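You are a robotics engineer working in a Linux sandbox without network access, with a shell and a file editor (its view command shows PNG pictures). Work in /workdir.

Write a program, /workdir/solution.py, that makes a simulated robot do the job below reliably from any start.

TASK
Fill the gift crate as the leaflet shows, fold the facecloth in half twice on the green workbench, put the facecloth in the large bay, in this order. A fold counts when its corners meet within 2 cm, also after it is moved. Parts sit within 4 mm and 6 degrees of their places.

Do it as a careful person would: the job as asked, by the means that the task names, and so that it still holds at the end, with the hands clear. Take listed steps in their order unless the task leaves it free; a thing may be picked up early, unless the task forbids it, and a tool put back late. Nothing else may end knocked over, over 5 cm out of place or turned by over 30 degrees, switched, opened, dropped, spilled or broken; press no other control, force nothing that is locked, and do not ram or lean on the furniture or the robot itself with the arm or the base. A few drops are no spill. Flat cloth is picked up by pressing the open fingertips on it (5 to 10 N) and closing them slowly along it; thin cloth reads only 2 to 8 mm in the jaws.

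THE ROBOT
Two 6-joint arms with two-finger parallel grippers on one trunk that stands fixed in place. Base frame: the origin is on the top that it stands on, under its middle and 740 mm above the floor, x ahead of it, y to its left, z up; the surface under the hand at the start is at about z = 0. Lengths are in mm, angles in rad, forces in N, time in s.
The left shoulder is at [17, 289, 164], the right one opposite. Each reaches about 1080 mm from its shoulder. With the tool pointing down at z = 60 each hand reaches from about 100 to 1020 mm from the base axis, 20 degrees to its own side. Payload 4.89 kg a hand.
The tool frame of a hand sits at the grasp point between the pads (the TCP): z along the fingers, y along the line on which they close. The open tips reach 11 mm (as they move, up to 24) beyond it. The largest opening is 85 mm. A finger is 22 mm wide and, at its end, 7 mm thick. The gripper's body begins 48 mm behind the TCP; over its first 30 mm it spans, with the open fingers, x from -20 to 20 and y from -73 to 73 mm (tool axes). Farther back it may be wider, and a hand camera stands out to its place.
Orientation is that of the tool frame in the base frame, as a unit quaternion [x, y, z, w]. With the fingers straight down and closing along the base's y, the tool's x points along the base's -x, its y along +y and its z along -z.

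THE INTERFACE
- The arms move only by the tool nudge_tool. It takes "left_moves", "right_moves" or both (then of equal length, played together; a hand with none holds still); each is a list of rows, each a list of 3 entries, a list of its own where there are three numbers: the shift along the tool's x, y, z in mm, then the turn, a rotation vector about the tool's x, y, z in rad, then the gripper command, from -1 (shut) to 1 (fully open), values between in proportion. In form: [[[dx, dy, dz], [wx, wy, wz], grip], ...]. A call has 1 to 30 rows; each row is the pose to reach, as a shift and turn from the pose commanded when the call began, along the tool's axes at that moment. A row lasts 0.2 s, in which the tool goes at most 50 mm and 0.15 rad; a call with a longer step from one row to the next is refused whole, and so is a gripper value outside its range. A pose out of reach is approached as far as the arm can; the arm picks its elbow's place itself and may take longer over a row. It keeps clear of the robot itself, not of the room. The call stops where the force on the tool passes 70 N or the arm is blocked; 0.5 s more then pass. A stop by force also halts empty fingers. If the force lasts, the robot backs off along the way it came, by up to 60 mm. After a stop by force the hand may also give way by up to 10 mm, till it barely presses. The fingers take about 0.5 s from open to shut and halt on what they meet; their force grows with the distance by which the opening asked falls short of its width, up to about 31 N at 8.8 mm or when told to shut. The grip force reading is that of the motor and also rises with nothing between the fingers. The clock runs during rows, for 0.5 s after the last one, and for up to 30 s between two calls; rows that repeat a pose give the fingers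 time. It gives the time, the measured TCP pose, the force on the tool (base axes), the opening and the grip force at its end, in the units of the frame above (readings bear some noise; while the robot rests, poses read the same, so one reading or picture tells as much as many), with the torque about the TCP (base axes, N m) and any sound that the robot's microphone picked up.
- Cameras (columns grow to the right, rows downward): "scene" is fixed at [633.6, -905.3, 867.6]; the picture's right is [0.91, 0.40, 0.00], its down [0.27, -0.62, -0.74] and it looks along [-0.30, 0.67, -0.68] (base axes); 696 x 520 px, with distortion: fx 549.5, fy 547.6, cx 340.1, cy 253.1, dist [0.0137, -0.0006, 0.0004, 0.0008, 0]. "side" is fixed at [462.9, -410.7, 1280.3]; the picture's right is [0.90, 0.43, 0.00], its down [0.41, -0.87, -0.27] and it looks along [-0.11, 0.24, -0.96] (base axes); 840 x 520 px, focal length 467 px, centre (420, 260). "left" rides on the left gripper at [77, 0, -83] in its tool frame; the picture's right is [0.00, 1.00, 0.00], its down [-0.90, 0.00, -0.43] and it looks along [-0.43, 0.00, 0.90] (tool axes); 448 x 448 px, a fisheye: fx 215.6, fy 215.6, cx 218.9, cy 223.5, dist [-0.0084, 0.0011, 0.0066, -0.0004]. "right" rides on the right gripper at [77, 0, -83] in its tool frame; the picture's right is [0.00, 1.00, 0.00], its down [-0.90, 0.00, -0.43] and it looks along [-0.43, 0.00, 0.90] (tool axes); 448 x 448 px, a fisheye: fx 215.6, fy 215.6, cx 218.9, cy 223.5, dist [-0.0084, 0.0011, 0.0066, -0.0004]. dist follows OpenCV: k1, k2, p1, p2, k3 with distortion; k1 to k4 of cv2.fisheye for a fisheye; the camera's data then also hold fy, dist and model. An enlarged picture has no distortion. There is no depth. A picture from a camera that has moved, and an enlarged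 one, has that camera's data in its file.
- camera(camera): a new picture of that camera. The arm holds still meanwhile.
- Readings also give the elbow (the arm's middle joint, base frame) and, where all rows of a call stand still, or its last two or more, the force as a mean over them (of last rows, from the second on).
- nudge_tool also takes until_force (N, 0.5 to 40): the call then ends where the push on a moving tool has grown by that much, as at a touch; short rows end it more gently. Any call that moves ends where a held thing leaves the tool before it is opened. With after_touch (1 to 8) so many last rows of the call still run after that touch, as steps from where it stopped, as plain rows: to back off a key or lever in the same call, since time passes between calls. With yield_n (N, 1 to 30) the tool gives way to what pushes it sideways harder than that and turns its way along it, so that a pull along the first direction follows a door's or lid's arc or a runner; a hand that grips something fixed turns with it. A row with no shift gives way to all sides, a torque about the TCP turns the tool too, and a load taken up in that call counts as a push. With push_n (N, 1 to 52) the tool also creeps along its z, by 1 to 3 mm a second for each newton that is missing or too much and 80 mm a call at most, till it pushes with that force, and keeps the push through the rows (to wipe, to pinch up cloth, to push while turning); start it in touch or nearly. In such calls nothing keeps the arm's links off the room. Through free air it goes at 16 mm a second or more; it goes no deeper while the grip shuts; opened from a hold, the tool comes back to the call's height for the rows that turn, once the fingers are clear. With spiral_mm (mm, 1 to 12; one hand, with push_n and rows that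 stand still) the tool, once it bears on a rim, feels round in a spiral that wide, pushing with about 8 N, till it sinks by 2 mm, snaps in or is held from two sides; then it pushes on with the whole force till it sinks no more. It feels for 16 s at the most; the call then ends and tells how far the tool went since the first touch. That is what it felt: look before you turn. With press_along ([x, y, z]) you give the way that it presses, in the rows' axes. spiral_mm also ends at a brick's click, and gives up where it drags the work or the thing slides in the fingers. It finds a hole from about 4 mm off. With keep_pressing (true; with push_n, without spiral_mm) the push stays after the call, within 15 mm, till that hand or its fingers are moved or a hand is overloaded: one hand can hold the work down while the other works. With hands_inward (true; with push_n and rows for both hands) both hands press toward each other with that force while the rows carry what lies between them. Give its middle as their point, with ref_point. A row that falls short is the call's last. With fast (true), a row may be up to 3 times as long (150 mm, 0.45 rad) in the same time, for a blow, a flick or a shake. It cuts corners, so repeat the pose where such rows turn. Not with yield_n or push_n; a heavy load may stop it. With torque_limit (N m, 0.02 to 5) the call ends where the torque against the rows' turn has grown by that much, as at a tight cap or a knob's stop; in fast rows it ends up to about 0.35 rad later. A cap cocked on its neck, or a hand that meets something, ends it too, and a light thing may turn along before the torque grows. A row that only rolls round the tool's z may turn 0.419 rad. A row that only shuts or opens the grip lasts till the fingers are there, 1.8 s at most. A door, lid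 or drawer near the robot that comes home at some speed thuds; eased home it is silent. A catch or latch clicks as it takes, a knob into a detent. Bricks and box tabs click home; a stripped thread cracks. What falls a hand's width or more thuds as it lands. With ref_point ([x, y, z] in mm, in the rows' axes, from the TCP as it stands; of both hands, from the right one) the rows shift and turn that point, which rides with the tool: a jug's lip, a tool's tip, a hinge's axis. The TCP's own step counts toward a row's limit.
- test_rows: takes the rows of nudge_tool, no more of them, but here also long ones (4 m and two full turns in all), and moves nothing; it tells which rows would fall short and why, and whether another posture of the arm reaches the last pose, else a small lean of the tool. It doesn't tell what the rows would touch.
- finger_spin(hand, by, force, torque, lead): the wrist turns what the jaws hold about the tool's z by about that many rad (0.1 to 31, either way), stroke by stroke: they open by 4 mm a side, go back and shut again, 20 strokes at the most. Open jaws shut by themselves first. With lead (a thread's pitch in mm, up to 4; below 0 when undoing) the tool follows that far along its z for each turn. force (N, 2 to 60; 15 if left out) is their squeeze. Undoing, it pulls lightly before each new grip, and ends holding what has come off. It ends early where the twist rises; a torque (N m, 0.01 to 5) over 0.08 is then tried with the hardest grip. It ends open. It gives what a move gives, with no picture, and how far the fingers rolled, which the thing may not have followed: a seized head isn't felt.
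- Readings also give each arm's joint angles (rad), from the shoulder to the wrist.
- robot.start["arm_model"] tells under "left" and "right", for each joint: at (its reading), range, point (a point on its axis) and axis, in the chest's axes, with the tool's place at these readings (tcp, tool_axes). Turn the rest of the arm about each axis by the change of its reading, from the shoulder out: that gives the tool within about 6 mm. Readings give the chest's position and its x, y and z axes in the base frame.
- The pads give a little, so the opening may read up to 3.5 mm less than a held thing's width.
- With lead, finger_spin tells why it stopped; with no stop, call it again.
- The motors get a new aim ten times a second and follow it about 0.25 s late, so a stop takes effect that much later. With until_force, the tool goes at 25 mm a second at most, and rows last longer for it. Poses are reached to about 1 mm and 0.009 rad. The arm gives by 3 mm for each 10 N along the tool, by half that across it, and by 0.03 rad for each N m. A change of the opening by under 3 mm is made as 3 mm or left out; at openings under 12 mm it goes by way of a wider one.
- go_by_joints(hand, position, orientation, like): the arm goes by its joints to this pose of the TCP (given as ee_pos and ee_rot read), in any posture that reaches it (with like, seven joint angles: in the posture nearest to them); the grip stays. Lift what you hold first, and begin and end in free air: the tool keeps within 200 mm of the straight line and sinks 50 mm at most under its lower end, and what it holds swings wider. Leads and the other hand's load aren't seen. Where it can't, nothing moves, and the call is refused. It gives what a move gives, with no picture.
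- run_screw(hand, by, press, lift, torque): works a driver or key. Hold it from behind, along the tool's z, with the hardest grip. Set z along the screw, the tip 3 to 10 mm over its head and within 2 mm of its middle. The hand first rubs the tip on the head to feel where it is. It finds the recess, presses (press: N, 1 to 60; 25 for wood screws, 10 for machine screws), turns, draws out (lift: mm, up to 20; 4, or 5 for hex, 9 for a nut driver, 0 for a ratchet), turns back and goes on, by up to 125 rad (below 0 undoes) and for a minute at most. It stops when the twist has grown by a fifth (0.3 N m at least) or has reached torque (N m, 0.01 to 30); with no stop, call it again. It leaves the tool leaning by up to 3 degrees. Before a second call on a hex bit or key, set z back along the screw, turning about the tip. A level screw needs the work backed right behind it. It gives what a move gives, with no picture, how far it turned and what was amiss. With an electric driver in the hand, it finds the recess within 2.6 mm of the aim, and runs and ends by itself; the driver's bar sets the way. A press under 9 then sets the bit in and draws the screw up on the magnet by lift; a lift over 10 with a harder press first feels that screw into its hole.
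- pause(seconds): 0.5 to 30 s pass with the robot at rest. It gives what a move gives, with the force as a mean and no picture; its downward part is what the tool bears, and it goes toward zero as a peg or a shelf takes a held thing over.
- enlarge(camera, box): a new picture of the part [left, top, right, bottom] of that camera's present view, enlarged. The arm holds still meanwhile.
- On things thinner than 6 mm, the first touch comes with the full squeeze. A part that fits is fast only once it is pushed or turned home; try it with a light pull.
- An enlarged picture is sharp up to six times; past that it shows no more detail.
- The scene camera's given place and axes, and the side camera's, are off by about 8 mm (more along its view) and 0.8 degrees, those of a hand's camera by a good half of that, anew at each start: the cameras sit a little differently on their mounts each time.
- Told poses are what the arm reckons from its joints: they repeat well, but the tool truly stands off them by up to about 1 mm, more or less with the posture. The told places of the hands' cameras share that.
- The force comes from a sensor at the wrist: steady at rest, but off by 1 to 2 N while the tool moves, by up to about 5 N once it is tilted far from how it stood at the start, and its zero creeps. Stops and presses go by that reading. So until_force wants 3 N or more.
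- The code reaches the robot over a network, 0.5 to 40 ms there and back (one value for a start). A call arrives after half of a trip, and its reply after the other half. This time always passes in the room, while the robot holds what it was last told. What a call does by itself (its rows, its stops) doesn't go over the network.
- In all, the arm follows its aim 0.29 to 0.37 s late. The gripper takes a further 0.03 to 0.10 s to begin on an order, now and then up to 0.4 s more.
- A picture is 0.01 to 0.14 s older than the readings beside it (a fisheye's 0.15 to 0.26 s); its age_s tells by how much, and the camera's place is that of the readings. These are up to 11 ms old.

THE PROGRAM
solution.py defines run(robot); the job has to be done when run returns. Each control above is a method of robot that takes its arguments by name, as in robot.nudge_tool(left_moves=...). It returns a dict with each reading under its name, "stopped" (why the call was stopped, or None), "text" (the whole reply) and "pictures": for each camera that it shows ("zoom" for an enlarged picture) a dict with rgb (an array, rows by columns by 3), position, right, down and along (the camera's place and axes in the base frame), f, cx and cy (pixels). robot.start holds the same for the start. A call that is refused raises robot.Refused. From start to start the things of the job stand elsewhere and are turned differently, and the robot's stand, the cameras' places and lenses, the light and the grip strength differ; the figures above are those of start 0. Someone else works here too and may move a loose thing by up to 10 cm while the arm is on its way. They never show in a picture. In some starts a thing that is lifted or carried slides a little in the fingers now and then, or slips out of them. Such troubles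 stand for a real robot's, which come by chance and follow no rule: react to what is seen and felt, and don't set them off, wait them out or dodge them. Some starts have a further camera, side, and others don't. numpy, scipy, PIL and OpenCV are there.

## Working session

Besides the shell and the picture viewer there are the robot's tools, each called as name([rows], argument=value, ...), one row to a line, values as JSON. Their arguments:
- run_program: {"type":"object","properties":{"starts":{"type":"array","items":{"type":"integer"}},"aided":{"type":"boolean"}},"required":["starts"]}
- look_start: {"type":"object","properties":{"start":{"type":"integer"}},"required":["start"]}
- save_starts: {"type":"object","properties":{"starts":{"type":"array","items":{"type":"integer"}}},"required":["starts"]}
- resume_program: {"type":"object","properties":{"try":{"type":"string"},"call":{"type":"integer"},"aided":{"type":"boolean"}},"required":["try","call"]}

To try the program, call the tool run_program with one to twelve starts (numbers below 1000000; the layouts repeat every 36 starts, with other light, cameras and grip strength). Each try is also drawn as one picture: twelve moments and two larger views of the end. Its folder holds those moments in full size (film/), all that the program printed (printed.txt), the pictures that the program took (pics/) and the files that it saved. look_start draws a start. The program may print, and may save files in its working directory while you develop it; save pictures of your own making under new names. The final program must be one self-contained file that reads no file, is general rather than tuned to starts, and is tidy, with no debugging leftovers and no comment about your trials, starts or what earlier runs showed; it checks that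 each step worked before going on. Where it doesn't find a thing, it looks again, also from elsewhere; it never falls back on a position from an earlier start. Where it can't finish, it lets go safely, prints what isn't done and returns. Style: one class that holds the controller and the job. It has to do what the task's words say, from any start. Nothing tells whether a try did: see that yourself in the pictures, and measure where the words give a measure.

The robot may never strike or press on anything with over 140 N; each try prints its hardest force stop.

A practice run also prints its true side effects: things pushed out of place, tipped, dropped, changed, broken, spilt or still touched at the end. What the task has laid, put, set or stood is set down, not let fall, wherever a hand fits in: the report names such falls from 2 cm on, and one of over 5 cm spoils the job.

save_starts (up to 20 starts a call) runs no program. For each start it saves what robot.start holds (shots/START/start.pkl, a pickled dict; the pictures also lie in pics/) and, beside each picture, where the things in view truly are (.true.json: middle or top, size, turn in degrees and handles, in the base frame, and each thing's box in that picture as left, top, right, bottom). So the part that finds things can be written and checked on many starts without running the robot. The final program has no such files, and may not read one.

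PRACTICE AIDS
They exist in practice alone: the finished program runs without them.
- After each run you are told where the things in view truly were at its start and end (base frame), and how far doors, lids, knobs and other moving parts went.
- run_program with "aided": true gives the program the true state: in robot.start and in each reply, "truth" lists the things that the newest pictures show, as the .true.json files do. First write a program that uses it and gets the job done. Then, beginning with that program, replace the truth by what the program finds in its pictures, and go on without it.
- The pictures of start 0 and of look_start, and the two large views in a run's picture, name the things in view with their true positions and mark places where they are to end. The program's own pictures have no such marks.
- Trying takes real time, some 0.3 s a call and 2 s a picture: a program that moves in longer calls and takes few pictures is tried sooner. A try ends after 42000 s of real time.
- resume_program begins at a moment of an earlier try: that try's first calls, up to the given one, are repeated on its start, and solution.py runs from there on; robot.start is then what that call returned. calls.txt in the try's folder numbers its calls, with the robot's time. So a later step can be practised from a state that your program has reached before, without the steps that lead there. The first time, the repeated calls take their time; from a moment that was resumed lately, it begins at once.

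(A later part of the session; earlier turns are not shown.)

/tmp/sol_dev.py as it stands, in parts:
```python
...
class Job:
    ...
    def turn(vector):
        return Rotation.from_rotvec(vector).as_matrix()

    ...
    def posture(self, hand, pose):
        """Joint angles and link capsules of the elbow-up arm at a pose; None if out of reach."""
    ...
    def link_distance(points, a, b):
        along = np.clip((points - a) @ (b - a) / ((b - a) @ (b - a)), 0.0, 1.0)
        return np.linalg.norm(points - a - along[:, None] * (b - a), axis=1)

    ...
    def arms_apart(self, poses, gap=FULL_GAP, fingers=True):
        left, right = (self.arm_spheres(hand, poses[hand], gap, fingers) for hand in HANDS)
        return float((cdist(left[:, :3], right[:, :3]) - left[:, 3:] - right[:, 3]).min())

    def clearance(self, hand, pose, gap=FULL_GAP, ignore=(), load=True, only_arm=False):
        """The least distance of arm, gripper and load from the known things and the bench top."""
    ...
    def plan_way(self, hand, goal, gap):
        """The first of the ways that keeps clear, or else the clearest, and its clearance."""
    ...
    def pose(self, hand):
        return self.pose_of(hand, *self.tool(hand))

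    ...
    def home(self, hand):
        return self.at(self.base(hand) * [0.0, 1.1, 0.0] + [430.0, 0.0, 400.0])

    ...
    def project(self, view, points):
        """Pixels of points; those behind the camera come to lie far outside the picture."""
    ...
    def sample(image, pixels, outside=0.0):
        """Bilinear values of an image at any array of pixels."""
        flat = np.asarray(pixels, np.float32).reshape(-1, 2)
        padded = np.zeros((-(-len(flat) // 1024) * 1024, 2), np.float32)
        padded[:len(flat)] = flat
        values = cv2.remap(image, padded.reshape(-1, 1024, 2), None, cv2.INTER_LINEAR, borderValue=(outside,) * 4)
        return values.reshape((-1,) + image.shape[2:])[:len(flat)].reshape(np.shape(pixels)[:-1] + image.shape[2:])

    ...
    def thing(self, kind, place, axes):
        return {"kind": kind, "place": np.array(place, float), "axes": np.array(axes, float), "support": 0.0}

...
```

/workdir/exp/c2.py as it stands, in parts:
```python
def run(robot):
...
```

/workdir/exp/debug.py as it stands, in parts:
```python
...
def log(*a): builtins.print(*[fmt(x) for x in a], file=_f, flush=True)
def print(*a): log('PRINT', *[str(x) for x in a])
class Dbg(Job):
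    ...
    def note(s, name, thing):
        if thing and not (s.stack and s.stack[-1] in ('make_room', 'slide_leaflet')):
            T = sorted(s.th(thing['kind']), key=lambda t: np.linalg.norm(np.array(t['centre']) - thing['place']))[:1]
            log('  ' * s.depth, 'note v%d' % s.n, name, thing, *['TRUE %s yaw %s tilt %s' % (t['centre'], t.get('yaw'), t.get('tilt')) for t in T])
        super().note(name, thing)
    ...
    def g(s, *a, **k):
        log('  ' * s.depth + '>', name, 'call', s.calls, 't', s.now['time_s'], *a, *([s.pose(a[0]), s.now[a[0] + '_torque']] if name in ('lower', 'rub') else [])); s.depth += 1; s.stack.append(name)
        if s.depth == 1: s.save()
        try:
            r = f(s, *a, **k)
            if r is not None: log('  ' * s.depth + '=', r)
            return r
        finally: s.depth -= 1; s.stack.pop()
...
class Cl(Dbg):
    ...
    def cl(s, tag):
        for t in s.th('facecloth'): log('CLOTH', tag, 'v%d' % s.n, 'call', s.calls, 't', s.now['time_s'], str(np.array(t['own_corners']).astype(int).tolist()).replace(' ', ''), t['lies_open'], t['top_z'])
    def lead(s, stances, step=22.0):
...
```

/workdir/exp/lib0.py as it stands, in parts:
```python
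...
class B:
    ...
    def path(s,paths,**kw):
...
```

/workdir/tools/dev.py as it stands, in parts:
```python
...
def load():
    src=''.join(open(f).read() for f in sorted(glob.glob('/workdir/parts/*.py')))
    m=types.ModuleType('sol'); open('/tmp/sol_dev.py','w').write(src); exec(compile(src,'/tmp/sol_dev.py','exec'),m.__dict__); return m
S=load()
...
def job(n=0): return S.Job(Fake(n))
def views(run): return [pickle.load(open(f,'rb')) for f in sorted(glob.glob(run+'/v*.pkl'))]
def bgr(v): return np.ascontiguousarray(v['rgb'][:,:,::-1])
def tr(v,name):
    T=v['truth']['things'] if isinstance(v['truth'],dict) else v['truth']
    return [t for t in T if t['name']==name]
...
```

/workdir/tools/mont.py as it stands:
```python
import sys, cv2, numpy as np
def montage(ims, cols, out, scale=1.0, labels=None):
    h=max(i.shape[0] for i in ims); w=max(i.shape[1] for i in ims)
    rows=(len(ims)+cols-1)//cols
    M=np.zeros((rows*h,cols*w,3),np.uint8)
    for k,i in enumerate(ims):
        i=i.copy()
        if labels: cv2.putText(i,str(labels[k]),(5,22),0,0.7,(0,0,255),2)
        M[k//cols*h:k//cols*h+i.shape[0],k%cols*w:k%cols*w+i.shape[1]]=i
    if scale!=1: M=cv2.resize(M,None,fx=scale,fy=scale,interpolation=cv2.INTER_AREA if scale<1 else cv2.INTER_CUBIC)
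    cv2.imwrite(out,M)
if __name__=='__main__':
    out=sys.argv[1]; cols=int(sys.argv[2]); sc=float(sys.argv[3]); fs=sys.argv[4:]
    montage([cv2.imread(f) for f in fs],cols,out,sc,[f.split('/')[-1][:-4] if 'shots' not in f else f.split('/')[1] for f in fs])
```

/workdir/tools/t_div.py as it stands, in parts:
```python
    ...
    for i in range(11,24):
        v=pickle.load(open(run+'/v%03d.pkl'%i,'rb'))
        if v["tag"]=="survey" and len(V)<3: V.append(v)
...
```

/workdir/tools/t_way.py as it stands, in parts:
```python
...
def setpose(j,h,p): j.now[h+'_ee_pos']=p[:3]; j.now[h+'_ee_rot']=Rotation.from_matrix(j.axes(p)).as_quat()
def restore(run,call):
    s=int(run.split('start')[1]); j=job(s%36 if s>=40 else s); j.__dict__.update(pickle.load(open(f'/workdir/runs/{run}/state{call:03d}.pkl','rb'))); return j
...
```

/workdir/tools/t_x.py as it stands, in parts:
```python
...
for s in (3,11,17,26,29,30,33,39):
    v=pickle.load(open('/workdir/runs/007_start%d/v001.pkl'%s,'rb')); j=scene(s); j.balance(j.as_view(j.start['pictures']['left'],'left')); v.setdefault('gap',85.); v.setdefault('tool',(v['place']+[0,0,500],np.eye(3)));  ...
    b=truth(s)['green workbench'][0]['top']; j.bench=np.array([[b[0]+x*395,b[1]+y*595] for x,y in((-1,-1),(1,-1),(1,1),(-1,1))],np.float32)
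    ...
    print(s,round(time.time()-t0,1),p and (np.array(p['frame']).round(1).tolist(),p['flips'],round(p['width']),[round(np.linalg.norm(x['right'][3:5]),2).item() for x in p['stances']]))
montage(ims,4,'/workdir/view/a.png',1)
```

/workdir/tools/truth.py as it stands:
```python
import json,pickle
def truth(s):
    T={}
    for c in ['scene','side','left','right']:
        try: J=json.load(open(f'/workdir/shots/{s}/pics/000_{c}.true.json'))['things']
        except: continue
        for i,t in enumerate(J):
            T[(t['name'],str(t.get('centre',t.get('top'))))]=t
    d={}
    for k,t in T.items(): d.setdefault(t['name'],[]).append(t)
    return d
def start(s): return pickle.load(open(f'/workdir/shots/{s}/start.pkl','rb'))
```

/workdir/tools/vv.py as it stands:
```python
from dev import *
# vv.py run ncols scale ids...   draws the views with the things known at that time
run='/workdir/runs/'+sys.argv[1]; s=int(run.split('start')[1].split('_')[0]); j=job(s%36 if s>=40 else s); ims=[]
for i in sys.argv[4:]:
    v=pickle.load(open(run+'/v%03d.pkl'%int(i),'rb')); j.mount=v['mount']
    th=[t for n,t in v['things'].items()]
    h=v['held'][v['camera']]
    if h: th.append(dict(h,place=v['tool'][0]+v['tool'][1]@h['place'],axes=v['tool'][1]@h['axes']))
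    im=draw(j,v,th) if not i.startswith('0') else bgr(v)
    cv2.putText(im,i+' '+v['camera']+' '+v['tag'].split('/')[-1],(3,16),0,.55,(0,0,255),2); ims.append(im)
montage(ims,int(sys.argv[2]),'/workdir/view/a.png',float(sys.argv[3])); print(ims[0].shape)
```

run_program(starts=[0,4,17,1,9], aided=true)

```text
start 0: the program ran to its end; ended at 70 s after 43 calls; force stops 0; side effects: none; picture: runs/015_start0/film.png
truly, at the start (base frame, mm): pine gift crate middle [515.0, -50.0, 20.0], turned 90.0 degrees; long divider middle [558.0, -242.0, 26.0], turned -179.0 degrees; short divider middle [599.0, -290.0, 26.0], turned 90.0 degrees; short divider middle [533.0, -290.0, 26.0], turned 90.0 degrees; short divider middle [467.0, -290.0, 26.0], turned 90.0 degrees; short divider middle [401.0, -290.0, 26.0], turned 90.0 degrees; pink serum bottle middle [607.0, -397.0, 50.0], turned -24.0 degrees; teal toner flask middle [308.0, -471.0, 48.0], turned 42.0 degrees; orange sun lotion bottle middle [299.0, -379.0, 43.0], turned -149.0 degrees; purple night cream jar middle [397.0, -500.0, 21.0], turned -3.0 degrees; blue cleanser bottle middle [550.0, -360.0, 47.0], turned 180.0 degrees; facecloth middle [432.0, 234.0, 25.0], its own corners [[378.0, 186.0, 3.0], [482.0, 209.0, 3.0], [506.0, 363.0, 3.0], [335.0, 197.0, 4.0]], 29% lying open; green workbench top [300.0, 30.0, 0.0], turned 90.0 degrees; large bay top [542.0, -50.0, 5.0], turned 90.0 degrees; board of gift parts middle [500.0, -330.0, 8.0], turned 90.0 degrees; gift set leaflet middle [212.0, -105.0, 133.0], turned 80.0 degrees
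truly, at the end (base frame, mm): pine gift crate middle [515.0, -50.0, 20.0], turned 90.0 degrees; long divider middle [558.0, -242.0, 26.0], turned -179.0 degrees; short divider middle [599.0, -290.0, 26.0], turned 90.0 degrees; short divider middle [533.0, -290.0, 26.0], turned 90.0 degrees; short divider middle [467.0, -290.0, 26.0], turned 90.0 degrees; short divider middle [401.0, -290.0, 26.0], turned 90.0 degrees; pink serum bottle middle [607.0, -397.0, 50.0], turned -24.0 degrees; teal toner flask middle [308.0, -471.0, 48.0], turned 42.0 degrees; orange sun lotion bottle middle [299.0, -379.0, 43.0], turned -149.0 degrees; purple night cream jar middle [397.0, -500.0, 21.0], turned -3.0 degrees; blue cleanser bottle middle [550.0, -360.0, 47.0], turned 180.0 degrees; facecloth middle [432.0, 234.0, 25.0], its own corners [[378.0, 186.0, 3.0], [482.0, 209.0, 3.0], [506.0, 363.0, 3.0], [335.0, 197.0, 4.0]], 29% lying open; green workbench top [300.0, 30.0, 0.0], turned 90.0 degrees; large bay top [542.0, -50.0, 5.0], turned 90.0 degrees; board of gift parts middle [500.0, -330.0, 8.0], turned 90.0 degrees; gift set leaflet middle [212.0, -105.0, 133.0], turned 80.0 degrees

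start 4: the program ran to its end; ended at 53 s after 33 calls; force stops 0; side effects: none; picture: runs/015_start4/film.png
truly, at the start (base frame, mm): pine gift crate middle [554.0, 58.0, 20.0], turned 89.0 degrees; long divider middle [550.0, -133.0, 26.0], turned 180.0 degrees; short divider middle [649.0, -190.0, 26.0], turned 90.0 degrees; short divider middle [583.0, -190.0, 26.0], turned 90.0 degrees; short divider middle [517.0, -190.0, 26.0], turned 90.0 degrees; short divider middle [451.0, -190.0, 26.0], turned 90.0 degrees; pink serum bottle middle [519.0, -402.0, 42.0], turned 133.0 degrees; teal toner flask middle [665.0, -301.0, 56.0], turned 161.0 degrees; orange sun lotion bottle middle [649.0, -413.0, 43.0], turned -71.0 degrees; purple night cream jar middle [316.0, -283.0, 28.0], turned 38.0 degrees; blue cleanser bottle middle [600.0, -260.0, 47.0], turned 180.0 degrees; facecloth middle [524.0, 447.0, 25.0], its own corners [[507.0, 374.0, 3.0], [570.0, 452.0, 3.0], [510.0, 599.0, 3.0], [492.0, 371.0, 3.0]], 29% lying open; green workbench top [350.0, 130.0, 0.0], turned 90.0 degrees; large bay top [581.0, 57.0, 5.0], turned 89.0 degrees; board of gift parts middle [550.0, -230.0, 8.0], turned 90.0 degrees; gift set leaflet middle [235.0, 39.0, 133.0], turned 82.0 degrees
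truly, at the end (base frame, mm): pine gift crate middle [554.0, 58.0, 20.0], turned 89.0 degrees; long divider middle [550.0, -133.0, 26.0], turned 180.0 degrees; short divider middle [649.0, -190.0, 26.0], turned 90.0 degrees; short divider middle [583.0, -190.0, 26.0], turned 90.0 degrees; short divider middle [517.0, -190.0, 26.0], turned 90.0 degrees; short divider middle [451.0, -190.0, 26.0], turned 90.0 degrees; pink serum bottle middle [519.0, -402.0, 42.0], turned 133.0 degrees; teal toner flask middle [665.0, -301.0, 56.0], turned 161.0 degrees; orange sun lotion bottle middle [649.0, -413.0, 43.0], turned -71.0 degrees; purple night cream jar middle [316.0, -283.0, 28.0], turned 38.0 degrees; blue cleanser bottle middle [600.0, -260.0, 47.0], turned 180.0 degrees; facecloth middle [524.0, 447.0, 25.0], its own corners [[507.0, 374.0, 3.0], [570.0, 452.0, 3.0], [510.0, 599.0, 3.0], [492.0, 371.0, 3.0]], 29% lying open; green workbench top [350.0, 130.0, 0.0], turned 90.0 degrees; large bay top [581.0, 57.0, 5.0], turned 89.0 degrees

start 17: the program ran to its end; ended at 242 s after 111 calls; force stops 0; side effects: none; picture: runs/015_start17/film.png
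truly, at the start (base frame, mm): pine gift crate middle [562.0, -142.0, 20.0], turned 87.0 degrees; long divider middle [476.0, -608.0, 18.0], turned 162.0 degrees; short divider middle [649.0, -390.0, 26.0], turned 90.0 degrees; short divider middle [583.0, -390.0, 26.0], turned 90.0 degrees; short divider middle [517.0, -390.0, 26.0], turned 90.0 degrees; short divider middle [451.0, -390.0, 26.0], turned 90.0 degrees; pink serum bottle middle [319.0, -455.0, 42.0], turned 150.0 degrees; teal toner flask middle [669.0, -625.0, 48.0], turned -161.0 degrees; orange sun lotion bottle middle [658.0, -450.0, 51.0], turned -174.0 degrees; purple night cream jar middle [500.0, -460.0, 36.0], turned 180.0 degrees; blue cleanser bottle middle [600.0, -460.0, 47.0], turned 180.0 degrees; facecloth middle [530.0, 206.0, 24.0], its own corners [[522.0, 131.0, 3.0], [588.0, 218.0, 3.0], [510.0, 361.0, 3.0], [496.0, 124.0, 3.0]], 30% lying open; green workbench top [350.0, -70.0, 0.0], turned 90.0 degrees; large bay top [589.0, -143.0, 5.0], turned 87.0 degrees; board of gift parts middle [550.0, -430.0, 8.0], turned 90.0 degrees; gift set leaflet middle [268.0, -194.0, 133.0], turned 93.0 degrees
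truly, at the end (base frame, mm): pine gift crate middle [562.0, -142.0, 20.0], turned 87.0 degrees; long divider middle [476.0, -608.0, 18.0], turned 162.0 degrees; short divider middle [649.0, -390.0, 26.0], turned 90.0 degrees; short divider middle [583.0, -390.0, 26.0], turned 90.0 degrees; short divider middle [517.0, -390.0, 26.0], turned 90.0 degrees; short divider middle [451.0, -390.0, 26.0], turned 90.0 degrees; pink serum bottle middle [319.0, -455.0, 42.0], turned 150.0 degrees; teal toner flask middle [669.0, -625.0, 48.0], turned -161.0 degrees; orange sun lotion bottle middle [658.0, -450.0, 51.0], turned -174.0 degrees; purple night cream jar middle [500.0, -460.0, 36.0], turned 180.0 degrees; blue cleanser bottle middle [600.0, -460.0, 47.0], turned 180.0 degrees; facecloth middle [407.0, 262.0, 9.0], its own corners [[321.0, 68.0, 11.0], [390.0, 323.0, 3.0], [574.0, 393.0, 12.0], [306.0, 340.0, 3.0]], 47% lying open; green workbench top [350.0, -70.0, 0.0], turned 90.0 degrees; large bay top [589.0, -143.0, 5.0], turned 87.0 degrees; board of gift parts middle [550.0, -430.0, 8.0], turned 90.0 degrees; gift set leaflet middle [268.0, -194.0, 133.0], turned 93.0 degrees

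start 1: the program ran to its end; ended at 168 s after 68 calls; force stops 0; side effects: none; picture: runs/015_start1/film.png
truly, at the start (base frame, mm): pine gift crate middle [558.0, 6.0, 20.0], turned 95.0 degrees; long divider middle [550.0, -183.0, 26.0], turned 180.0 degrees; short divider middle [649.0, -240.0, 26.0], turned 90.0 degrees; short divider middle [583.0, -240.0, 26.0], turned 90.0 degrees; short divider middle [517.0, -240.0, 26.0], turned 90.0 degrees; short divider middle [451.0, -240.0, 26.0], turned 90.0 degrees; pink serum bottle middle [649.0, -472.0, 42.0], turned 16.0 degrees; teal toner flask middle [743.0, -223.0, 48.0], turned -59.0 degrees; orange sun lotion bottle middle [569.0, -469.0, 20.0], turned 175.0 degrees; purple night cream jar middle [413.0, -454.0, 28.0], turned -86.0 degrees; blue cleanser bottle middle [600.0, -310.0, 47.0], turned -180.0 degrees; facecloth middle [524.0, 361.0, 23.0], its own corners [[501.0, 292.0, 3.0], [581.0, 358.0, 3.0], [535.0, 511.0, 3.0], [458.0, 282.0, 3.0]], 30% lying open; green workbench top [350.0, 80.0, 0.0], turned 90.0 degrees; large bay top [585.0, 8.0, 5.0], turned 95.0 degrees; board of gift parts middle [550.0, -280.0, 8.0], turned 90.0 degrees; gift set leaflet middle [236.0, -42.0, 133.0], turned 76.0 degrees
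truly, at the end (base frame, mm): pine gift crate middle [558.0, 6.0, 20.0], turned 95.0 degrees; long divider middle [550.0, -183.0, 26.0], turned 180.0 degrees; short divider middle [649.0, -240.0, 26.0], turned 90.0 degrees; short divider middle [583.0, -240.0, 26.0], turned 90.0 degrees; short divider middle [517.0, -240.0, 26.0], turned 90.0 degrees; short divider middle [451.0, -240.0, 26.0], turned 90.0 degrees; pink serum bottle middle [649.0, -472.0, 42.0], turned 16.0 degrees; teal toner flask middle [743.0, -223.0, 48.0], turned -59.0 degrees; orange sun lotion bottle middle [569.0, -469.0, 20.0], turned 175.0 degrees; purple night cream jar middle [413.0, -454.0, 28.0], turned -86.0 degrees; blue cleanser bottle middle [600.0, -310.0, 47.0], turned -180.0 degrees; facecloth middle [459.0, 369.0, 3.0], its own corners [[600.0, 223.0, 3.0], [604.0, 514.0, 4.0], [310.0, 514.0, 3.0], [320.0, 217.0, 3.0]], 98% lying open; green workbench top [350.0, 80.0, 0.0], turned 90.0 degrees; large bay top [585.0, 8.0, 5.0], turned 95.0 degrees

start 9: the program ran to its end; ended at 105 s after 62 calls; force stops 0; side effects: none; picture: runs/015_start9/film.png
truly, at the start (base frame, mm): pine gift crate middle [501.0, 2.0, 20.0], turned 93.0 degrees; long divider middle [485.0, -146.0, 13.0], turned 3.0 degrees; short divider middle [601.0, -235.0, 26.0], turned 91.0 degrees; short divider middle [535.0, -235.0, 26.0], turned 91.0 degrees; short divider middle [469.0, -236.0, 26.0], turned 91.0 degrees; short divider middle [403.0, -236.0, 26.0], turned 91.0 degrees; pink serum bottle middle [399.0, -454.0, 42.0], turned -111.0 degrees; teal toner flask middle [269.0, -316.0, 48.0], turned -173.0 degrees; orange sun lotion bottle middle [520.0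, -465.0, 43.0], turned 135.0 degrees; purple night cream jar middle [630.0, -435.0, 28.0], turned 115.0 degrees; blue cleanser bottle middle [553.0, -305.0, 47.0], turned -179.0 degrees; facecloth middle [430.0, 373.0, 23.0], its own corners [[376.0, 327.0, 3.0], [478.0, 349.0, 3.0], [503.0, 503.0, 3.0], [316.0, 351.0, 3.0]], 32% lying open; green workbench top [300.0, 80.0, 0.0], turned 90.0 degrees; large bay top [528.0, 4.0, 5.0], turned 93.0 degrees; board of gift parts middle [502.0, -275.0, 8.0], turned 91.0 degrees; gift set leaflet middle [198.0, -50.0, 133.0], turned 93.0 degrees
truly, at the end (base frame, mm): pine gift crate middle [501.0, 2.0, 20.0], turned 93.0 degrees; long divider middle [485.0, -146.0, 13.0], turned 3.0 degrees; short divider middle [601.0, -235.0, 26.0], turned 91.0 degrees; short divider middle [535.0, -235.0, 26.0], turned 91.0 degrees; short divider middle [469.0, -236.0, 26.0], turned 91.0 degrees; short divider middle [403.0, -236.0, 26.0], turned 91.0 degrees; pink serum bottle middle [399.0, -454.0, 42.0], turned -111.0 degrees; teal toner flask middle [269.0, -316.0, 48.0], turned -173.0 degrees; orange sun lotion bottle middle [520.0, -465.0, 43.0], turned 135.0 degrees; purple night cream jar middle [630.0, -435.0, 28.0], turned 115.0 degrees; blue cleanser bottle middle [553.0, -305.0, 47.0], turned -179.0 degrees; facecloth middle [396.0, 375.0, 5.0], its own corners [[537.0, 223.0, 3.0], [535.0, 522.0, 3.0], [293.0, 525.0, 3.0], [263.0, 236.0, 3.0]], 89% lying open; green workbench top [300.0, 80.0, 0.0], turned 90.0 degrees; large bay top [528.0, 4.0, 5.0], turned 93.0 degrees; gift set leaflet middle [206.0, -53.0, 133.0], turned 95.0 degrees; letter sign panel middle [-22.0, 445.0, -184.0], turned 90.0 degrees
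```

```bash
cd /workdir/runs; for s in 0 4 17 1 9; do echo == $s; grep -E "Error|END|RECT|WIDTH|CLOTH see|shut|line .*, in (spread|fold|see_cl|pinch|release|stand)" 015_start$s/log.txt | cut -c1-210; done
```

```text
== 0
    raise RuntimeError(f"no clear way for the {hand} arm")
RuntimeError: no clear way for the right arm
END 43 69.5
== 4
CLOTH see v14 call 33 t 53.3 [[507,374,3],[570,452,3],[510,599,3],[492,371,3]] 0.29 71.0
RECT [194.88, 97.6, 223.15, 85.27] 0.71
    log('WIDTH', s.spread(o))
  File "solution.py", line 1624, in spread
    raise RuntimeError("the hands cannot both reach the facecloth")
RuntimeError: the hands cannot both reach the facecloth
END 33 53.3
== 17
CLOTH see v22 call 48 t 72.5 [[522,131,3],[588,218,3],[510,361,3],[496,124,3]] 0.3 70.0
RECT [203.22, 97.63, 217.8, 73.32] 0.72
 shut [501.7, 321.1, 27.9, -0.0, -0.01, -1.03] 6.6 [0.6, -2.0, 7.6] [551.3, 145.2, 46.9, 0.01, 0.0, 0.86] 10.9 [-2.8, -0.7, 8.8]
WIDTH 221.37
CLOTH see v23 call 64 t 115.4 [[468,135,3],[423,216,4],[541,387,10],[383,182,3]] 0.29 64.0
RECT [59.68, 258.48, 140.01, 208.77] 0.57
 shut [531.8, 325.5, 30.0, -0.08, 0.12, -2.51] 8.6 [-1.0, 0.1, 8.2] [422.4, 182.3, 33.7, 0.0, -0.01, 0.99] 9.0 [-0.8, -0.9, 6.5]
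WIDTH 190.39
CLOTH see v24 call 80 t 160.2 [[590,48,13],[355,140,3],[363,343,3],[310,68,3]] 0.48 33.0
RECT [198.75, 265.07, 280.3, 180.93] 0.5
 shut [339.3, 99.6, 31.5, 0.0, -0.0, -0.05] 8.2 [0.5, -0.1, 6.2] [559.2, 71.9, 28.2, 0.01, -0.0, 2.94] 8.2 [0.4, 0.8, 6.8]
WIDTH 225.13
CLOTH see v25 call 97 t 205.6 [[329,63,11],[392,316,3],[581,389,9],[312,348,3]] 0.51 26.0
RECT [134.63, 231.35, 116.92, 404.54] 0.52
 shut [352.7, 327.6, 31.7, -0.01, -0.01, -1.44] 7.4 [2.1, -0.2, 8.1] [352.2, 96.2, 29.3, 0.0, -0.0, 1.54] 8.2 [0.5, 0.5, 7.4]
WIDTH 232.76
== 1
CLOTH see v14 call 33 t 53.2 [[501,292,3],[581,358,3],[535,511,3],[458,282,3]] 0.3 65.0
RECT [191.63, 110.6, 229.59, 89.37] 0.76
 shut [527.5, 472.4, 27.5, -0.01, -0.0, 0.41] 6.0 [0.0, -1.2, 7.4] [489.4, 314.8, 29.4, 0.15, 0.03, 1.8] 7.7 [-0.7, -1.2, 6.7]
WIDTH 238.58
CLOTH see v15 call 50 t 112.0 [[461,187,3],[605,446,4],[372,569,3],[354,282,3]] 0.8 30.0
RECT [200.5, 291.51, 263.48, 284.5] 0.86
 shut [566.3, 432.3, 27.4, 0.0, 0.0, -2.05] 4.3 [-1.5, -0.1, 7.5] [443.9, 222.4, 27.8, 0.0, -0.0, 1.02] 6.5 [-0.9, 1.6, 7.6]
WIDTH 244.16
CLOTH see v16 call 68 t 167.6 [[600,223,3],[604,514,4],[310,514,3],[320,217,3]] 0.98 13.0
RECT [293.66, 293.07, 280.08, 288.83] 0.96
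RECT [293.07, 280.08, 288.83, 293.66] 0.96
  File "solution.py", line 1645, in fold
    raise RuntimeError("the hands cannot both reach the facecloth")
RuntimeError: the hands cannot both reach the facecloth
END 68 167.6
== 9
CLOTH see v14 call 33 t 49.7 [[376,327,3],[478,349,3],[503,503,3],[316,351,3]] 0.32 63.0
RECT [197.93, 141.45, 229.6, 64.6] 0.71
 shut [483.4, 473.8, 28.3, 0.01, 0.14, -0.04] 5.6 [2.1, -2.4, 7.0] [356.1, 355.7, 28.7, 0.12, -0.09, 0.99] 4.3 [1.5, 0.3, 6.5]
WIDTH 239.17
    o = s.see_cloth(); idx, fill = s.rectangle(o); P = o[idx]; L = np.linalg.norm(P - np.roll(P, 1, 0), axis=1); log('RECT', L, fill)
  File "solution.py", line 1762, in see_cloth
  File "solution.py", line 1460, in see_cloth
    raise RuntimeError("the facecloth cannot be made out")
RuntimeError: the facecloth cannot be made out
END 62 105.4
```

```bash
cd /workdir/tools; cat > sn.py <<'E'
from dev import *
# sn.py ncols size run[:from:to] ...  snapshots and top views of cloth runs in time order
import os,re
n=int(sys.argv[1]); size=int(sys.argv[2]); rows=[]
for a in sys.argv[3:]:
    r,*rng=a.split(':'); run='/workdir/runs/'+r; j=job(0); ims=[]; k=0
    for l in open(run+'/log.txt'):
        if not l.startswith('CLOTH'): continue
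        w=l.split()
        if w[1]=='snap':
            k+=1; im=cv2.imread(glob.glob(run+'/snap%02d_*'%k)[0])
        else:
            v=pickle.load(open(run+'/v%03d.pkl'%int(re.search(r' v(\d+) ',l).group(1)),'rb')); j.mount=v['mount']; t=tr(v,'facecloth')[0]; K=np.array(t['own_corners']); c=np.array(t['centre'])
            half=230 if t['lies_open']>0.28 or t['top_z']>60 else 130; g=np.linspace(half,-half,460)
            im=j.sample(bgr(v),j.project(v,np.stack(np.broadcast_arrays(c[0]+g[:,None],c[1]+g[None,:],6.0),-1)))
            for i,q in enumerate(K): p=(int(230+(c[1]-q[1])*230/half),int(230+(c[0]-q[0])*230/half)); cv2.circle(im,p,3,(255,0,0),-1); cv2.putText(im,str(i),p,0,.6,(0,0,0),2)
        im=cv2.resize(im,(size,size),interpolation=cv2.INTER_AREA); cv2.putText(im,'%s #%d %s'%(r.split('start')[1],len(ims),w[2] if w[1]=='snap' else w[1]),(3,14),0,.5,(0,0,255),1); ims.append(im)
    if len(rng)==1: ims=[ims[int(i)] for i in rng[0].split(',') if int(i)<len(ims)]
    elif rng: ims=ims[int(rng[0]):int(rng[1])]
    rows+=ims+[np.zeros((size,size,3),np.uint8)]*(-len(ims)%n)
montage(rows,n,'/workdir/view/a.png')
E
python3 sn.py 7 230 015_start17:0:14 015_start1 015_start9; grep -B12 "no clear way for the right" ../runs/015_start0/log.txt | cut -c1-200 | head -30
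```

```text
  > find_crate_again call 29 t 45.0 right
     note v14 crate crate@[514.3, -49.6, 6.0] z[0.003, -0.001, 1.0] yaw-0.6 sup0.98 TRUE [515.0, -50.0, 20.0] yaw 90.0 tilt 0
   note v20 crate crate@[515.1, -49.0, 0.0] z[-0.0, 0.0, 1.0] yaw-0.8 sup0.76 TRUE [515.0, -50.0, 20.0] yaw 90.0 tilt 0
Traceback (most recent call last):
  File "solution.py", line 1768, in run
    s.prepare(); s.park('right'); s.runweight = 300.0 if abs(s.things['crate']['place'][1] - 4) < 8 else 35.0
                 ~~~~~~^^^^^^^^^
  File "solution.py", line 379, in park
    self.travel(hand, self.home(hand))
    ~~~~~~~~~~~^^^^^^^^^^^^^^^^^^^^^^^
  File "solution.py", line 368, in travel
    raise RuntimeError(f"no clear way for the {hand} arm")
RuntimeError: no clear way for the right arm
```

View /workdir/view/a.png

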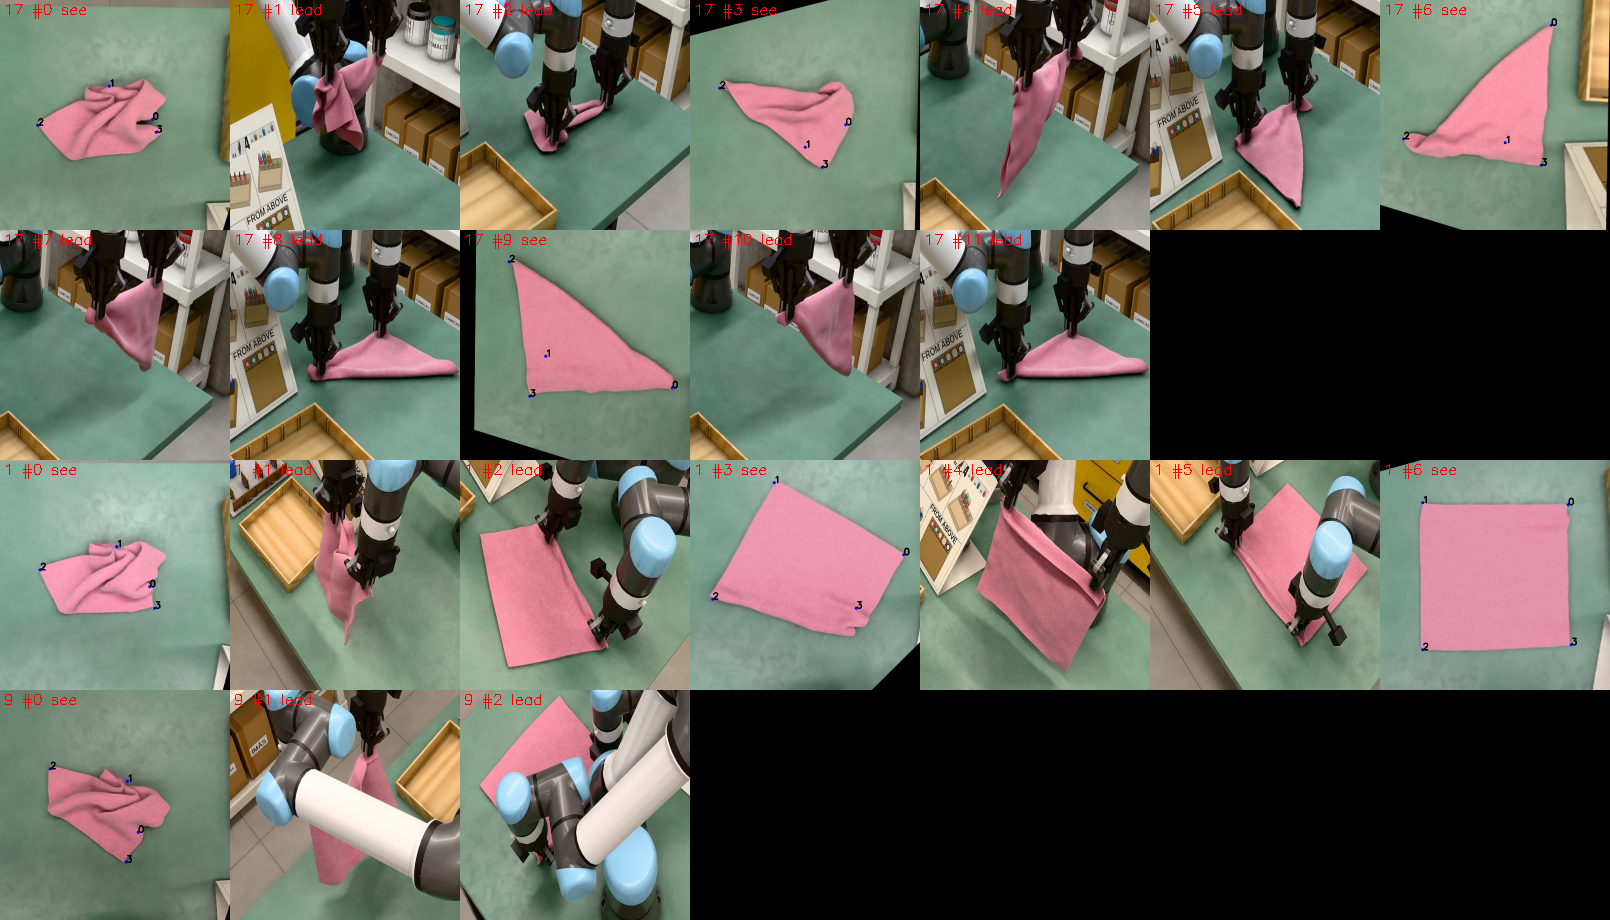

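```bash
cd /workdir/tools; cat t_way.py; grep -E "leaflet|lead|STOP" ../runs/015_start9/log.txt | cut -c1-230; cat > t_x.py <<'E'
from dev import *
run='/workdir/runs/015_start9'
for v in views(run)[12:]:
    print(v['id'],v['call'],v['camera'],v['model'],v['tool'][0],[ (t['centre'],t['yaw']) for t in tr(v,'gift set leaflet')])
E
python3 t_x.py; python3 vv.py 015_start9 4 0.6 015 016 017 018
```

```text
from dev import *
from scipy.spatial.transform import Rotation
def setpose(j,h,p): j.now[h+'_ee_pos']=p[:3]; j.now[h+'_ee_rot']=Rotation.from_matrix(j.axes(p)).as_quat()
def restore(run,call):
    s=int(run.split('start')[1]); j=job(s%36 if s>=40 else s); j.__dict__.update(pickle.load(open(f'/workdir/runs/{run}/state{call:03d}.pkl','rb'))); return j
def dry(j):
    def go(h,*path,**k): setpose(j,h,path[-1]); print('go',h,len(path),path[-1])
    j.go=go; j.look=lambda *a:None
    o=j.plan_way
    def pw(h,g,gap):
        r=o(h,g,gap); print('plan',h,j.pose(h),g,round(r[0]),[round(j.clearance(h,p)) for p in (j.pose(h),g)], round(j.arms_apart({h:g,j.other(h):j.pose(j.other(h))})))
        return r
    j.plan_way=pw
if __name__=='__main__':
    j=restore('011_start0',int(sys.argv[1])); dry(j)
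    v=views('../runs/011_start0')[-1]; j.now.update(v['now'])
    for n,t in v['things'].items(): j.note(n,t)
    p=j.pose('right'); t=j.things[j.loose('long')[0]]; pl=j.plan_pick(j.loose('long')[0]); setpose(j,'right',pl['pose']); j.set_gap=lambda *a,**k:0; j.move=lambda *a,**k:True; j.now['right_finger_gap']=3.9
    j.take('right',t,pl,pl['pose']); j.note(j.loose('long')[0],None); setpose(j,'right',j.shifted(pl['pose'],[0,0,110]))
    j.post_watcher('right',S.STEPS[0],j.plan_seating('right',S.STEPS[0]))
   note v1 leaflet leaflet@[194.2, -49.5, -1.2] z[-0.002, -0.002, 1.0] yaw3.6 sup0.79
> measure_leaflet call 14 t 21.3 left
   note v7 leaflet leaflet@[188.6, -50.2, 0.0] z[0.0, 0.0, 1.0] yaw1.8 sup0.60
  lead 37 [481.1, 473.0, 41.6, -0.0, 0.14, -0.04] [1.2, -0.5, 0.1] 50.4 [355.1, 354.8, 42.2, 0.12, -0.08, 0.99] [1.3, -0.1, -0.1] 50.0
 STOP 38  the force on the tool changed by as much as was a [482.4, 473.8, 25.5, 0.01, 0.15, -0.04] [0.5, -0.2, 3.2]
 STOP 39  the force on the tool changed by as much as was a [355.6, 355.0, 28.4, 0.12, -0.09, 0.99] [-0.6, -0.1, 1.3]
  lead 41 [562.7, 426.6, 312.7, -0.0, 0.01, 1.57] [-0.2, -0.1, -0.8] 4.3 [562.9, 250.2, 309.5, 0.3, 0.01, 1.57] [0.4, -0.7, -1.3] 4.1
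CLOTH snap lead v14 call 42 t 82.8 [[532,192,42],[577,461,46],[560,454,283],[549,231,269]] 0.18 307.0
 STOP 43  the force on the tool changed by as much as was a [562.8, 505.0, 312.8, -0.01, 0.01, 1.57] [0.4, -2.3, -0.4]
  lead 44 [291.0, 502.8, 34.4, -0.14, -0.01, 1.57] [2.6, -0.3, 7.4] 4.3 [290.2, 258.1, 32.6, 0.0, -0.0, 1.57] [0.3, -0.1, 1.5] 4.1
CLOTH snap lead v14 call 45 t 91.9 [[537,223,3],[535,522,3],[293,526,2],[272,231,4]] 0.87 27.0
  lead 47 [290.4, 502.1, 95.2, -0.14, -0.0, 1.57] [0.0, 0.2, -0.8] 58.4 [290.0, 258.7, 86.0, 0.0, 0.0, 1.57] [-0.4, -0.4, -0.1] 58.0
13 31 left fisheye [528.8 328.4 437. ] []
14 33 left None [500.1 383.2 416.9] []
15 50 left None [290.5 502.2  95. ] [([206.0, -53.0, 133.0], 95.0)]
16 52 left fisheye [290.5 502.2  95. ] [([206.0, -53.0, 133.0], 95.0)]
17 54 left None [290.5 502.2  95. ] [([206.0, -53.0, 133.0], 95.0)]
18 56 left fisheye [290.5 502.2  95. ] [([206.0, -53.0, 133.0], 95.0)]
19 58 left None [290.5 502.2  95. ] [([206.0, -53.0, 133.0], 95.0)]
20 60 left fisheye [290.5 502.2  95. ] [([206.0, -53.0, 133.0], 95.0)]
21 62 left None [290.5 502.2  95. ] [([206.0, -53.0, 133.0], 95.0)]
(448, 448, 3)
```

View /workdir/view/a.png

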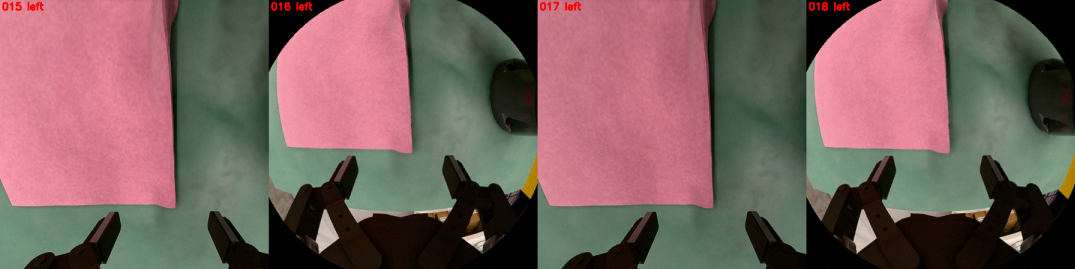

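```bash
cd /workdir/tools; sed -n 44,52p ../runs/015_start9/calls.txt | cut -c1-300; cat > t_x.py <<'E'
from t_way import *
run='/workdir/runs/015_start9'
V=views(run); v=V[14]; print(v['now']['left_joint angles'],v['now']['right_joint angles'],v['now']['right_ee_pos']); print(v['now']['text'][:600])
j=restore('015_start9',33); j.now.update(v['now']); print(j.posture('left',j.pose('left'))['joints'])
L=j.things['leaflet']; j.note('leaflet',j.thing('leaflet',[198,-50,0],j.turn([0,0,np.radians(3)])))
for p in ([355.6, 355.0, 28.4, 0.12, -0.09, 0.99],[562.9, 250.2, 309.5, 0.3, 0.01, 1.57],[290.2, 258.1, 32.6, 0.0, -0.0, 1.57]):
    p=np.array(p); c=j.obstacles['leaflet']; print(p,[round(j.link_distance(c,a,b).min()-r) for a,b,r in j.posture('right',p)['links']])
E
python3 t_x.py
```

```text
44 91.9 s nudge_tool
45 91.9 s enlarge
46 94.5 s nudge_tool
47 96.0 s nudge_tool
48 96.8 s nudge_tool
49 98.1 s nudge_tool
50 98.1 s enlarge
51 99.3 s nudge_tool
52 99.3 s camera
[-1.014, -0.567, 0.0, 2.602, 1.911, 1.496, 0.553] [1.054, 0.641, 0.0, 1.4, 2.042, 1.569, -0.515] [290.1, 258.8, 85.9]
0.97 times; it has an f, cx and cy of its own
[-1.01 -0.57  0.    2.6   1.91  1.5   0.55]
[355.6  355.    28.4    0.12  -0.09   0.99] [79, 149, 103, 120, 95, 100, 174, 109]
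[562.9  250.2  309.5    0.3    0.01   1.57] [48, 144, 158, 200, 378, 385, 407, 399]
[290.2  258.1   32.6    0.    -0.     1.57] [114, 149, 163, 123, 38, 48, 80, 43]
```

View /workdir/runs/015_start9/film.png

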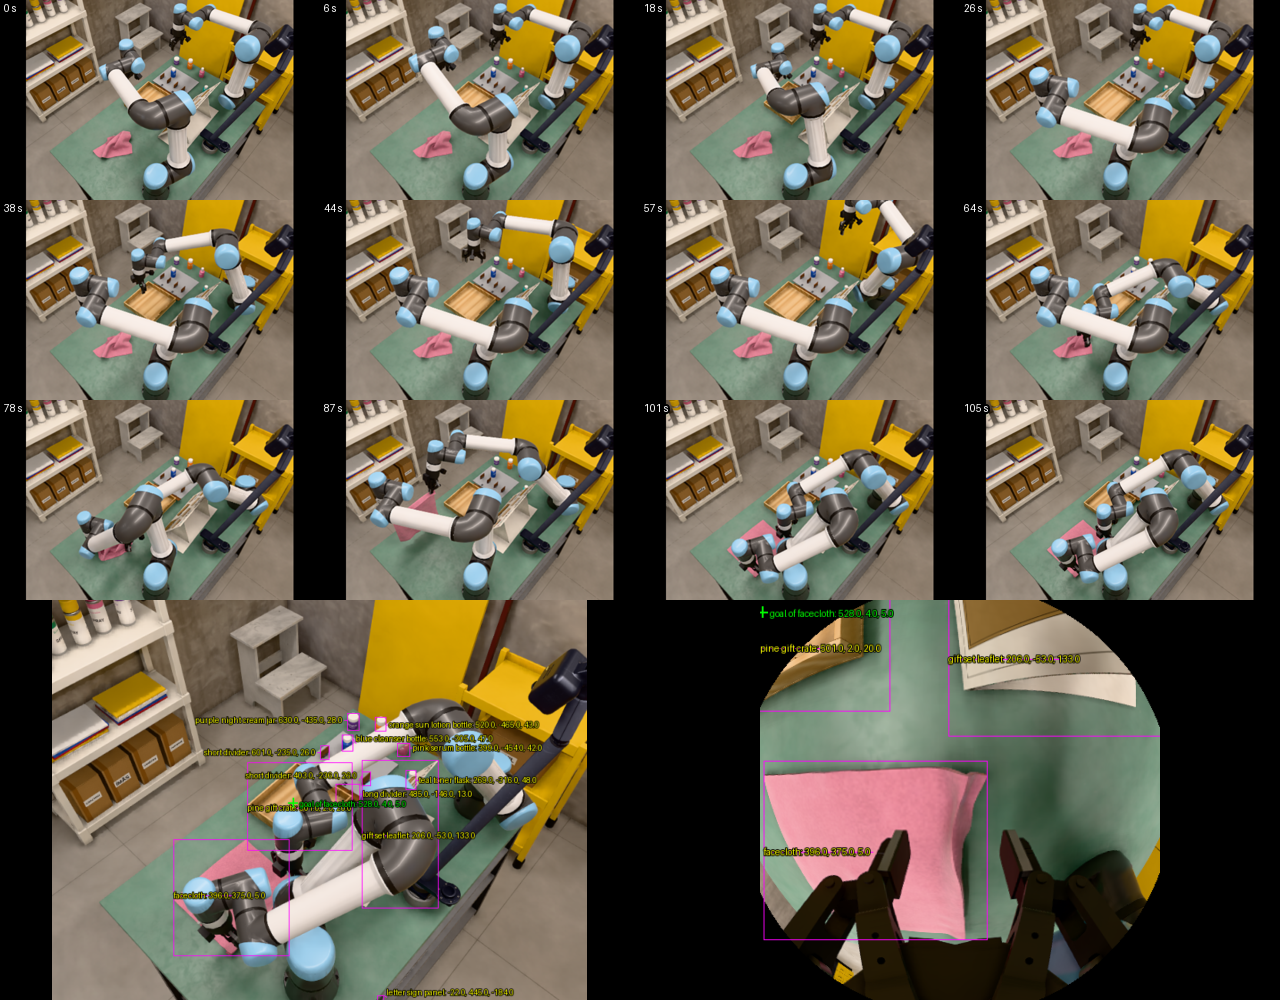

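```bash
cd /workdir/tools; cat > t_x.py <<'E'
from t_way import *
run='/workdir/runs/015_start9'
V=views(run); v=V[14]
print([(v['id'],v['call'],[ (t['centre'],t['yaw']) for t in tr(v,'gift set leaflet')]) for v in V[:14] if tr(v,'gift set leaflet')])
j=restore('015_start9',33); j.now.update(v['now'])
def table(P):
    A,B=(j.posture(h,P[h])['links'] for h in S.HANDS); out=[]
    for i,(a,b,r) in enumerate(A):
        for k,(c,d,q) in enumerate(B): out.append((round(j.link_distance(np.linspace(a,b,50),c,d).min()-r-q),i,k))
    print(round(j.arms_apart(P)),sorted(out)[:4])
    out=[(round(j.link_distance(np.linspace(a,b,50),c,d).min()-r-q),i,k) for i,(a,b,r) in enumerate(A) for k,(c,d,q) in enumerate(A) if k>=4 and i<=1]; print(' self',sorted(out)[:3])
table({h:j.pose(h) for h in S.HANDS})
table({'left':np.array([291.0, 502.8, 34.4, -0.14, -0.01, 1.57]),'right':np.array([290.2, 258.1, 32.6, 0.0, -0.0, 1.57])})
table({'left':np.array([291.0, 502.8, 144.4, -0.14, -0.01, 1.57]),'right':np.array([290.2, 258.1, 142.6, 0.0, -0.0, 1.57])})
print(v['now']['left_elbow'],j.posture('left',j.pose('left'))['links'][2])
E
python3 t_x.py; grep -l -i "short of\|fell short\|not reach" ../runs/015_start9/* 2>/dev/null | head
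```

```text
[(3, 8, [([198.0, -50.0, 133.0], 93.0)]), (4, 10, [([198.0, -50.0, 133.0], 93.0)]), (5, 12, [([198.0, -50.0, 133.0], 93.0)]), (6, 14, [([198.0, -50.0, 133.0], 93.0)]), (9, 22, [([198.0, -50.0, 133.0], 93.0)]), (10, 24, [([198.0, -50.0, 133.0], 93.0)]), (11, 26, [([198.0, -50.0, 133.0], 93.0)]), (12, 28, [([198.0, -50.0, 133.0], 93.0)])]
24 [(36, 0, 4), (44, 1, 6), (49, 0, 6), (50, 0, 5)]
 self [(62, 1, 7), (72, 0, 7), (104, 0, 4)]
39 [(40, 1, 6), (47, 0, 5), (49, 0, 6), (50, 0, 4)]
 self [(57, 1, 7), (60, 0, 4), (60, 0, 5)]
24 [(40, 0, 4), (55, 0, 5), (55, 0, 6), (68, 1, 6)]
 self [(81, 1, 7), (91, 0, 7), (121, 1, 6)]
[-55.2, 222.0, 521.8] (array([ 56.71, 153.47, 522.64]), array([-54.52, 222.67, 522.64]), 60.0)
../runs/015_start9/solution.py
```

```bash
cd /workdir/tools; cat > t_x.py <<'E'
from t_way import *
run='/workdir/runs/015_start9'; V=views(run)
j=restore('015_start9',33); est=j.things['leaflet']; true=j.thing('leaflet',[198,-50,0],j.turn([0,0,np.radians(3)]))
def check(h,path):
    for L in (est,true):
        j.note('leaflet',L); c=j.obstacles['leaflet']; out=[]
        for a,b in zip(path,path[1:]):
            for p in np.linspace(a,b,40):
                d=[j.link_distance(c,u,v).min()-r for u,v,r in j.posture(h,p)['links']]; out.append((round(min(d)),int(np.argmin(d)),p.round(1).tolist()))
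        print('  ',min(out))
    j.note('leaflet',est)
for h,g in (('left',[481.1, 473.0, 114, -0.0, 0.14, -0.04]),('right',[355.1, 354.8, 114, 0.12, -0.08, 0.99])):
    l,p=j.plan_way(h,np.array(g),85); print(h,l,np.array(p).round(0).tolist()); check(h,[j.pose(h)]+p); setpose(j,h,p[-1])
j.now.update(V[11]['now']); l,p=j.plan_way('right',j.home('right'),85); print(j.pose('right'),l,np.array(p).round(0).tolist()); check('right',[j.pose('right')]+p)
print('start0'); run='/workdir/runs/015_start0'; V=views(run); j=restore('015_start0',int(sorted(glob.glob(run+'/state*'))[-1][-7:-4])); j.now.update(V[-1]['now'])
for n,t in V[-1]['things'].items(): j.note(n,t)
print(j.pose('right'),j.pose('left'),j.clearance('right',j.pose('right')),j.clearance('right',j.home('right')),j.plan_way('right',j.home('right'),85))
c=j.obstacles['leaflet']; print([round(j.link_distance(c,u,v).min()-r) for u,v,r in j.posture('right',j.home('right'))['links']])
E
python3 t_x.py
```

```text
left 82.30842101893629 [[491.0, 428.0, 417.0, -0.0, 0.0, -0.0], [481.0, 473.0, 417.0, -0.0, 0.0, -0.0], [481.0, 473.0, 114.0, -0.0, 0.0, -0.0]]
   (82, 0, [481.1, 473.0, 292.6, 0.0, 0.1, -0.0])
   (85, 0, [481.1, 473.0, 199.4, 0.0, 0.1, -0.0])
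right 4.13266439801972 [[403.0, -470.0, 402.0, -0.0, -0.0, -0.0], [309.0, 376.0, 192.0, 0.0, -0.0, 1.0], [355.0, 355.0, 114.0, 0.0, -0.0, 1.0]]
   (4, 0, [403.5, -469.9, 402.1, -0.0, -0.0, -0.0])
   (17, 0, [403.5, -469.9, 402.1, -0.0, -0.0, -0.0])
[ 555.   -100.3   295.8     0.01    0.     -0.96] 6.812222803169675 [[430.0, -462.0, 400.0, 0.0, 0.0, 0.0]]
   (7, 0, [430.0, -462.0, 400.0, 0.0, 0.0, 0.0])
   (19, 0, [430.0, -462.0, 400.0, 0.0, 0.0, 0.0])
start0
[ 551.1  -162.3   301.9     0.01    0.     -1.2 ] [431.4  462.1  400.2    0.     0.01  -0.  ] 32.359226542908644 -21.853585413815363 (-21.853585413815363, [array([ 430., -462.,  400.,    0.,    0.,    0.])])
[-22, -15, 268, 303, 405, 405, 385, 336]
```

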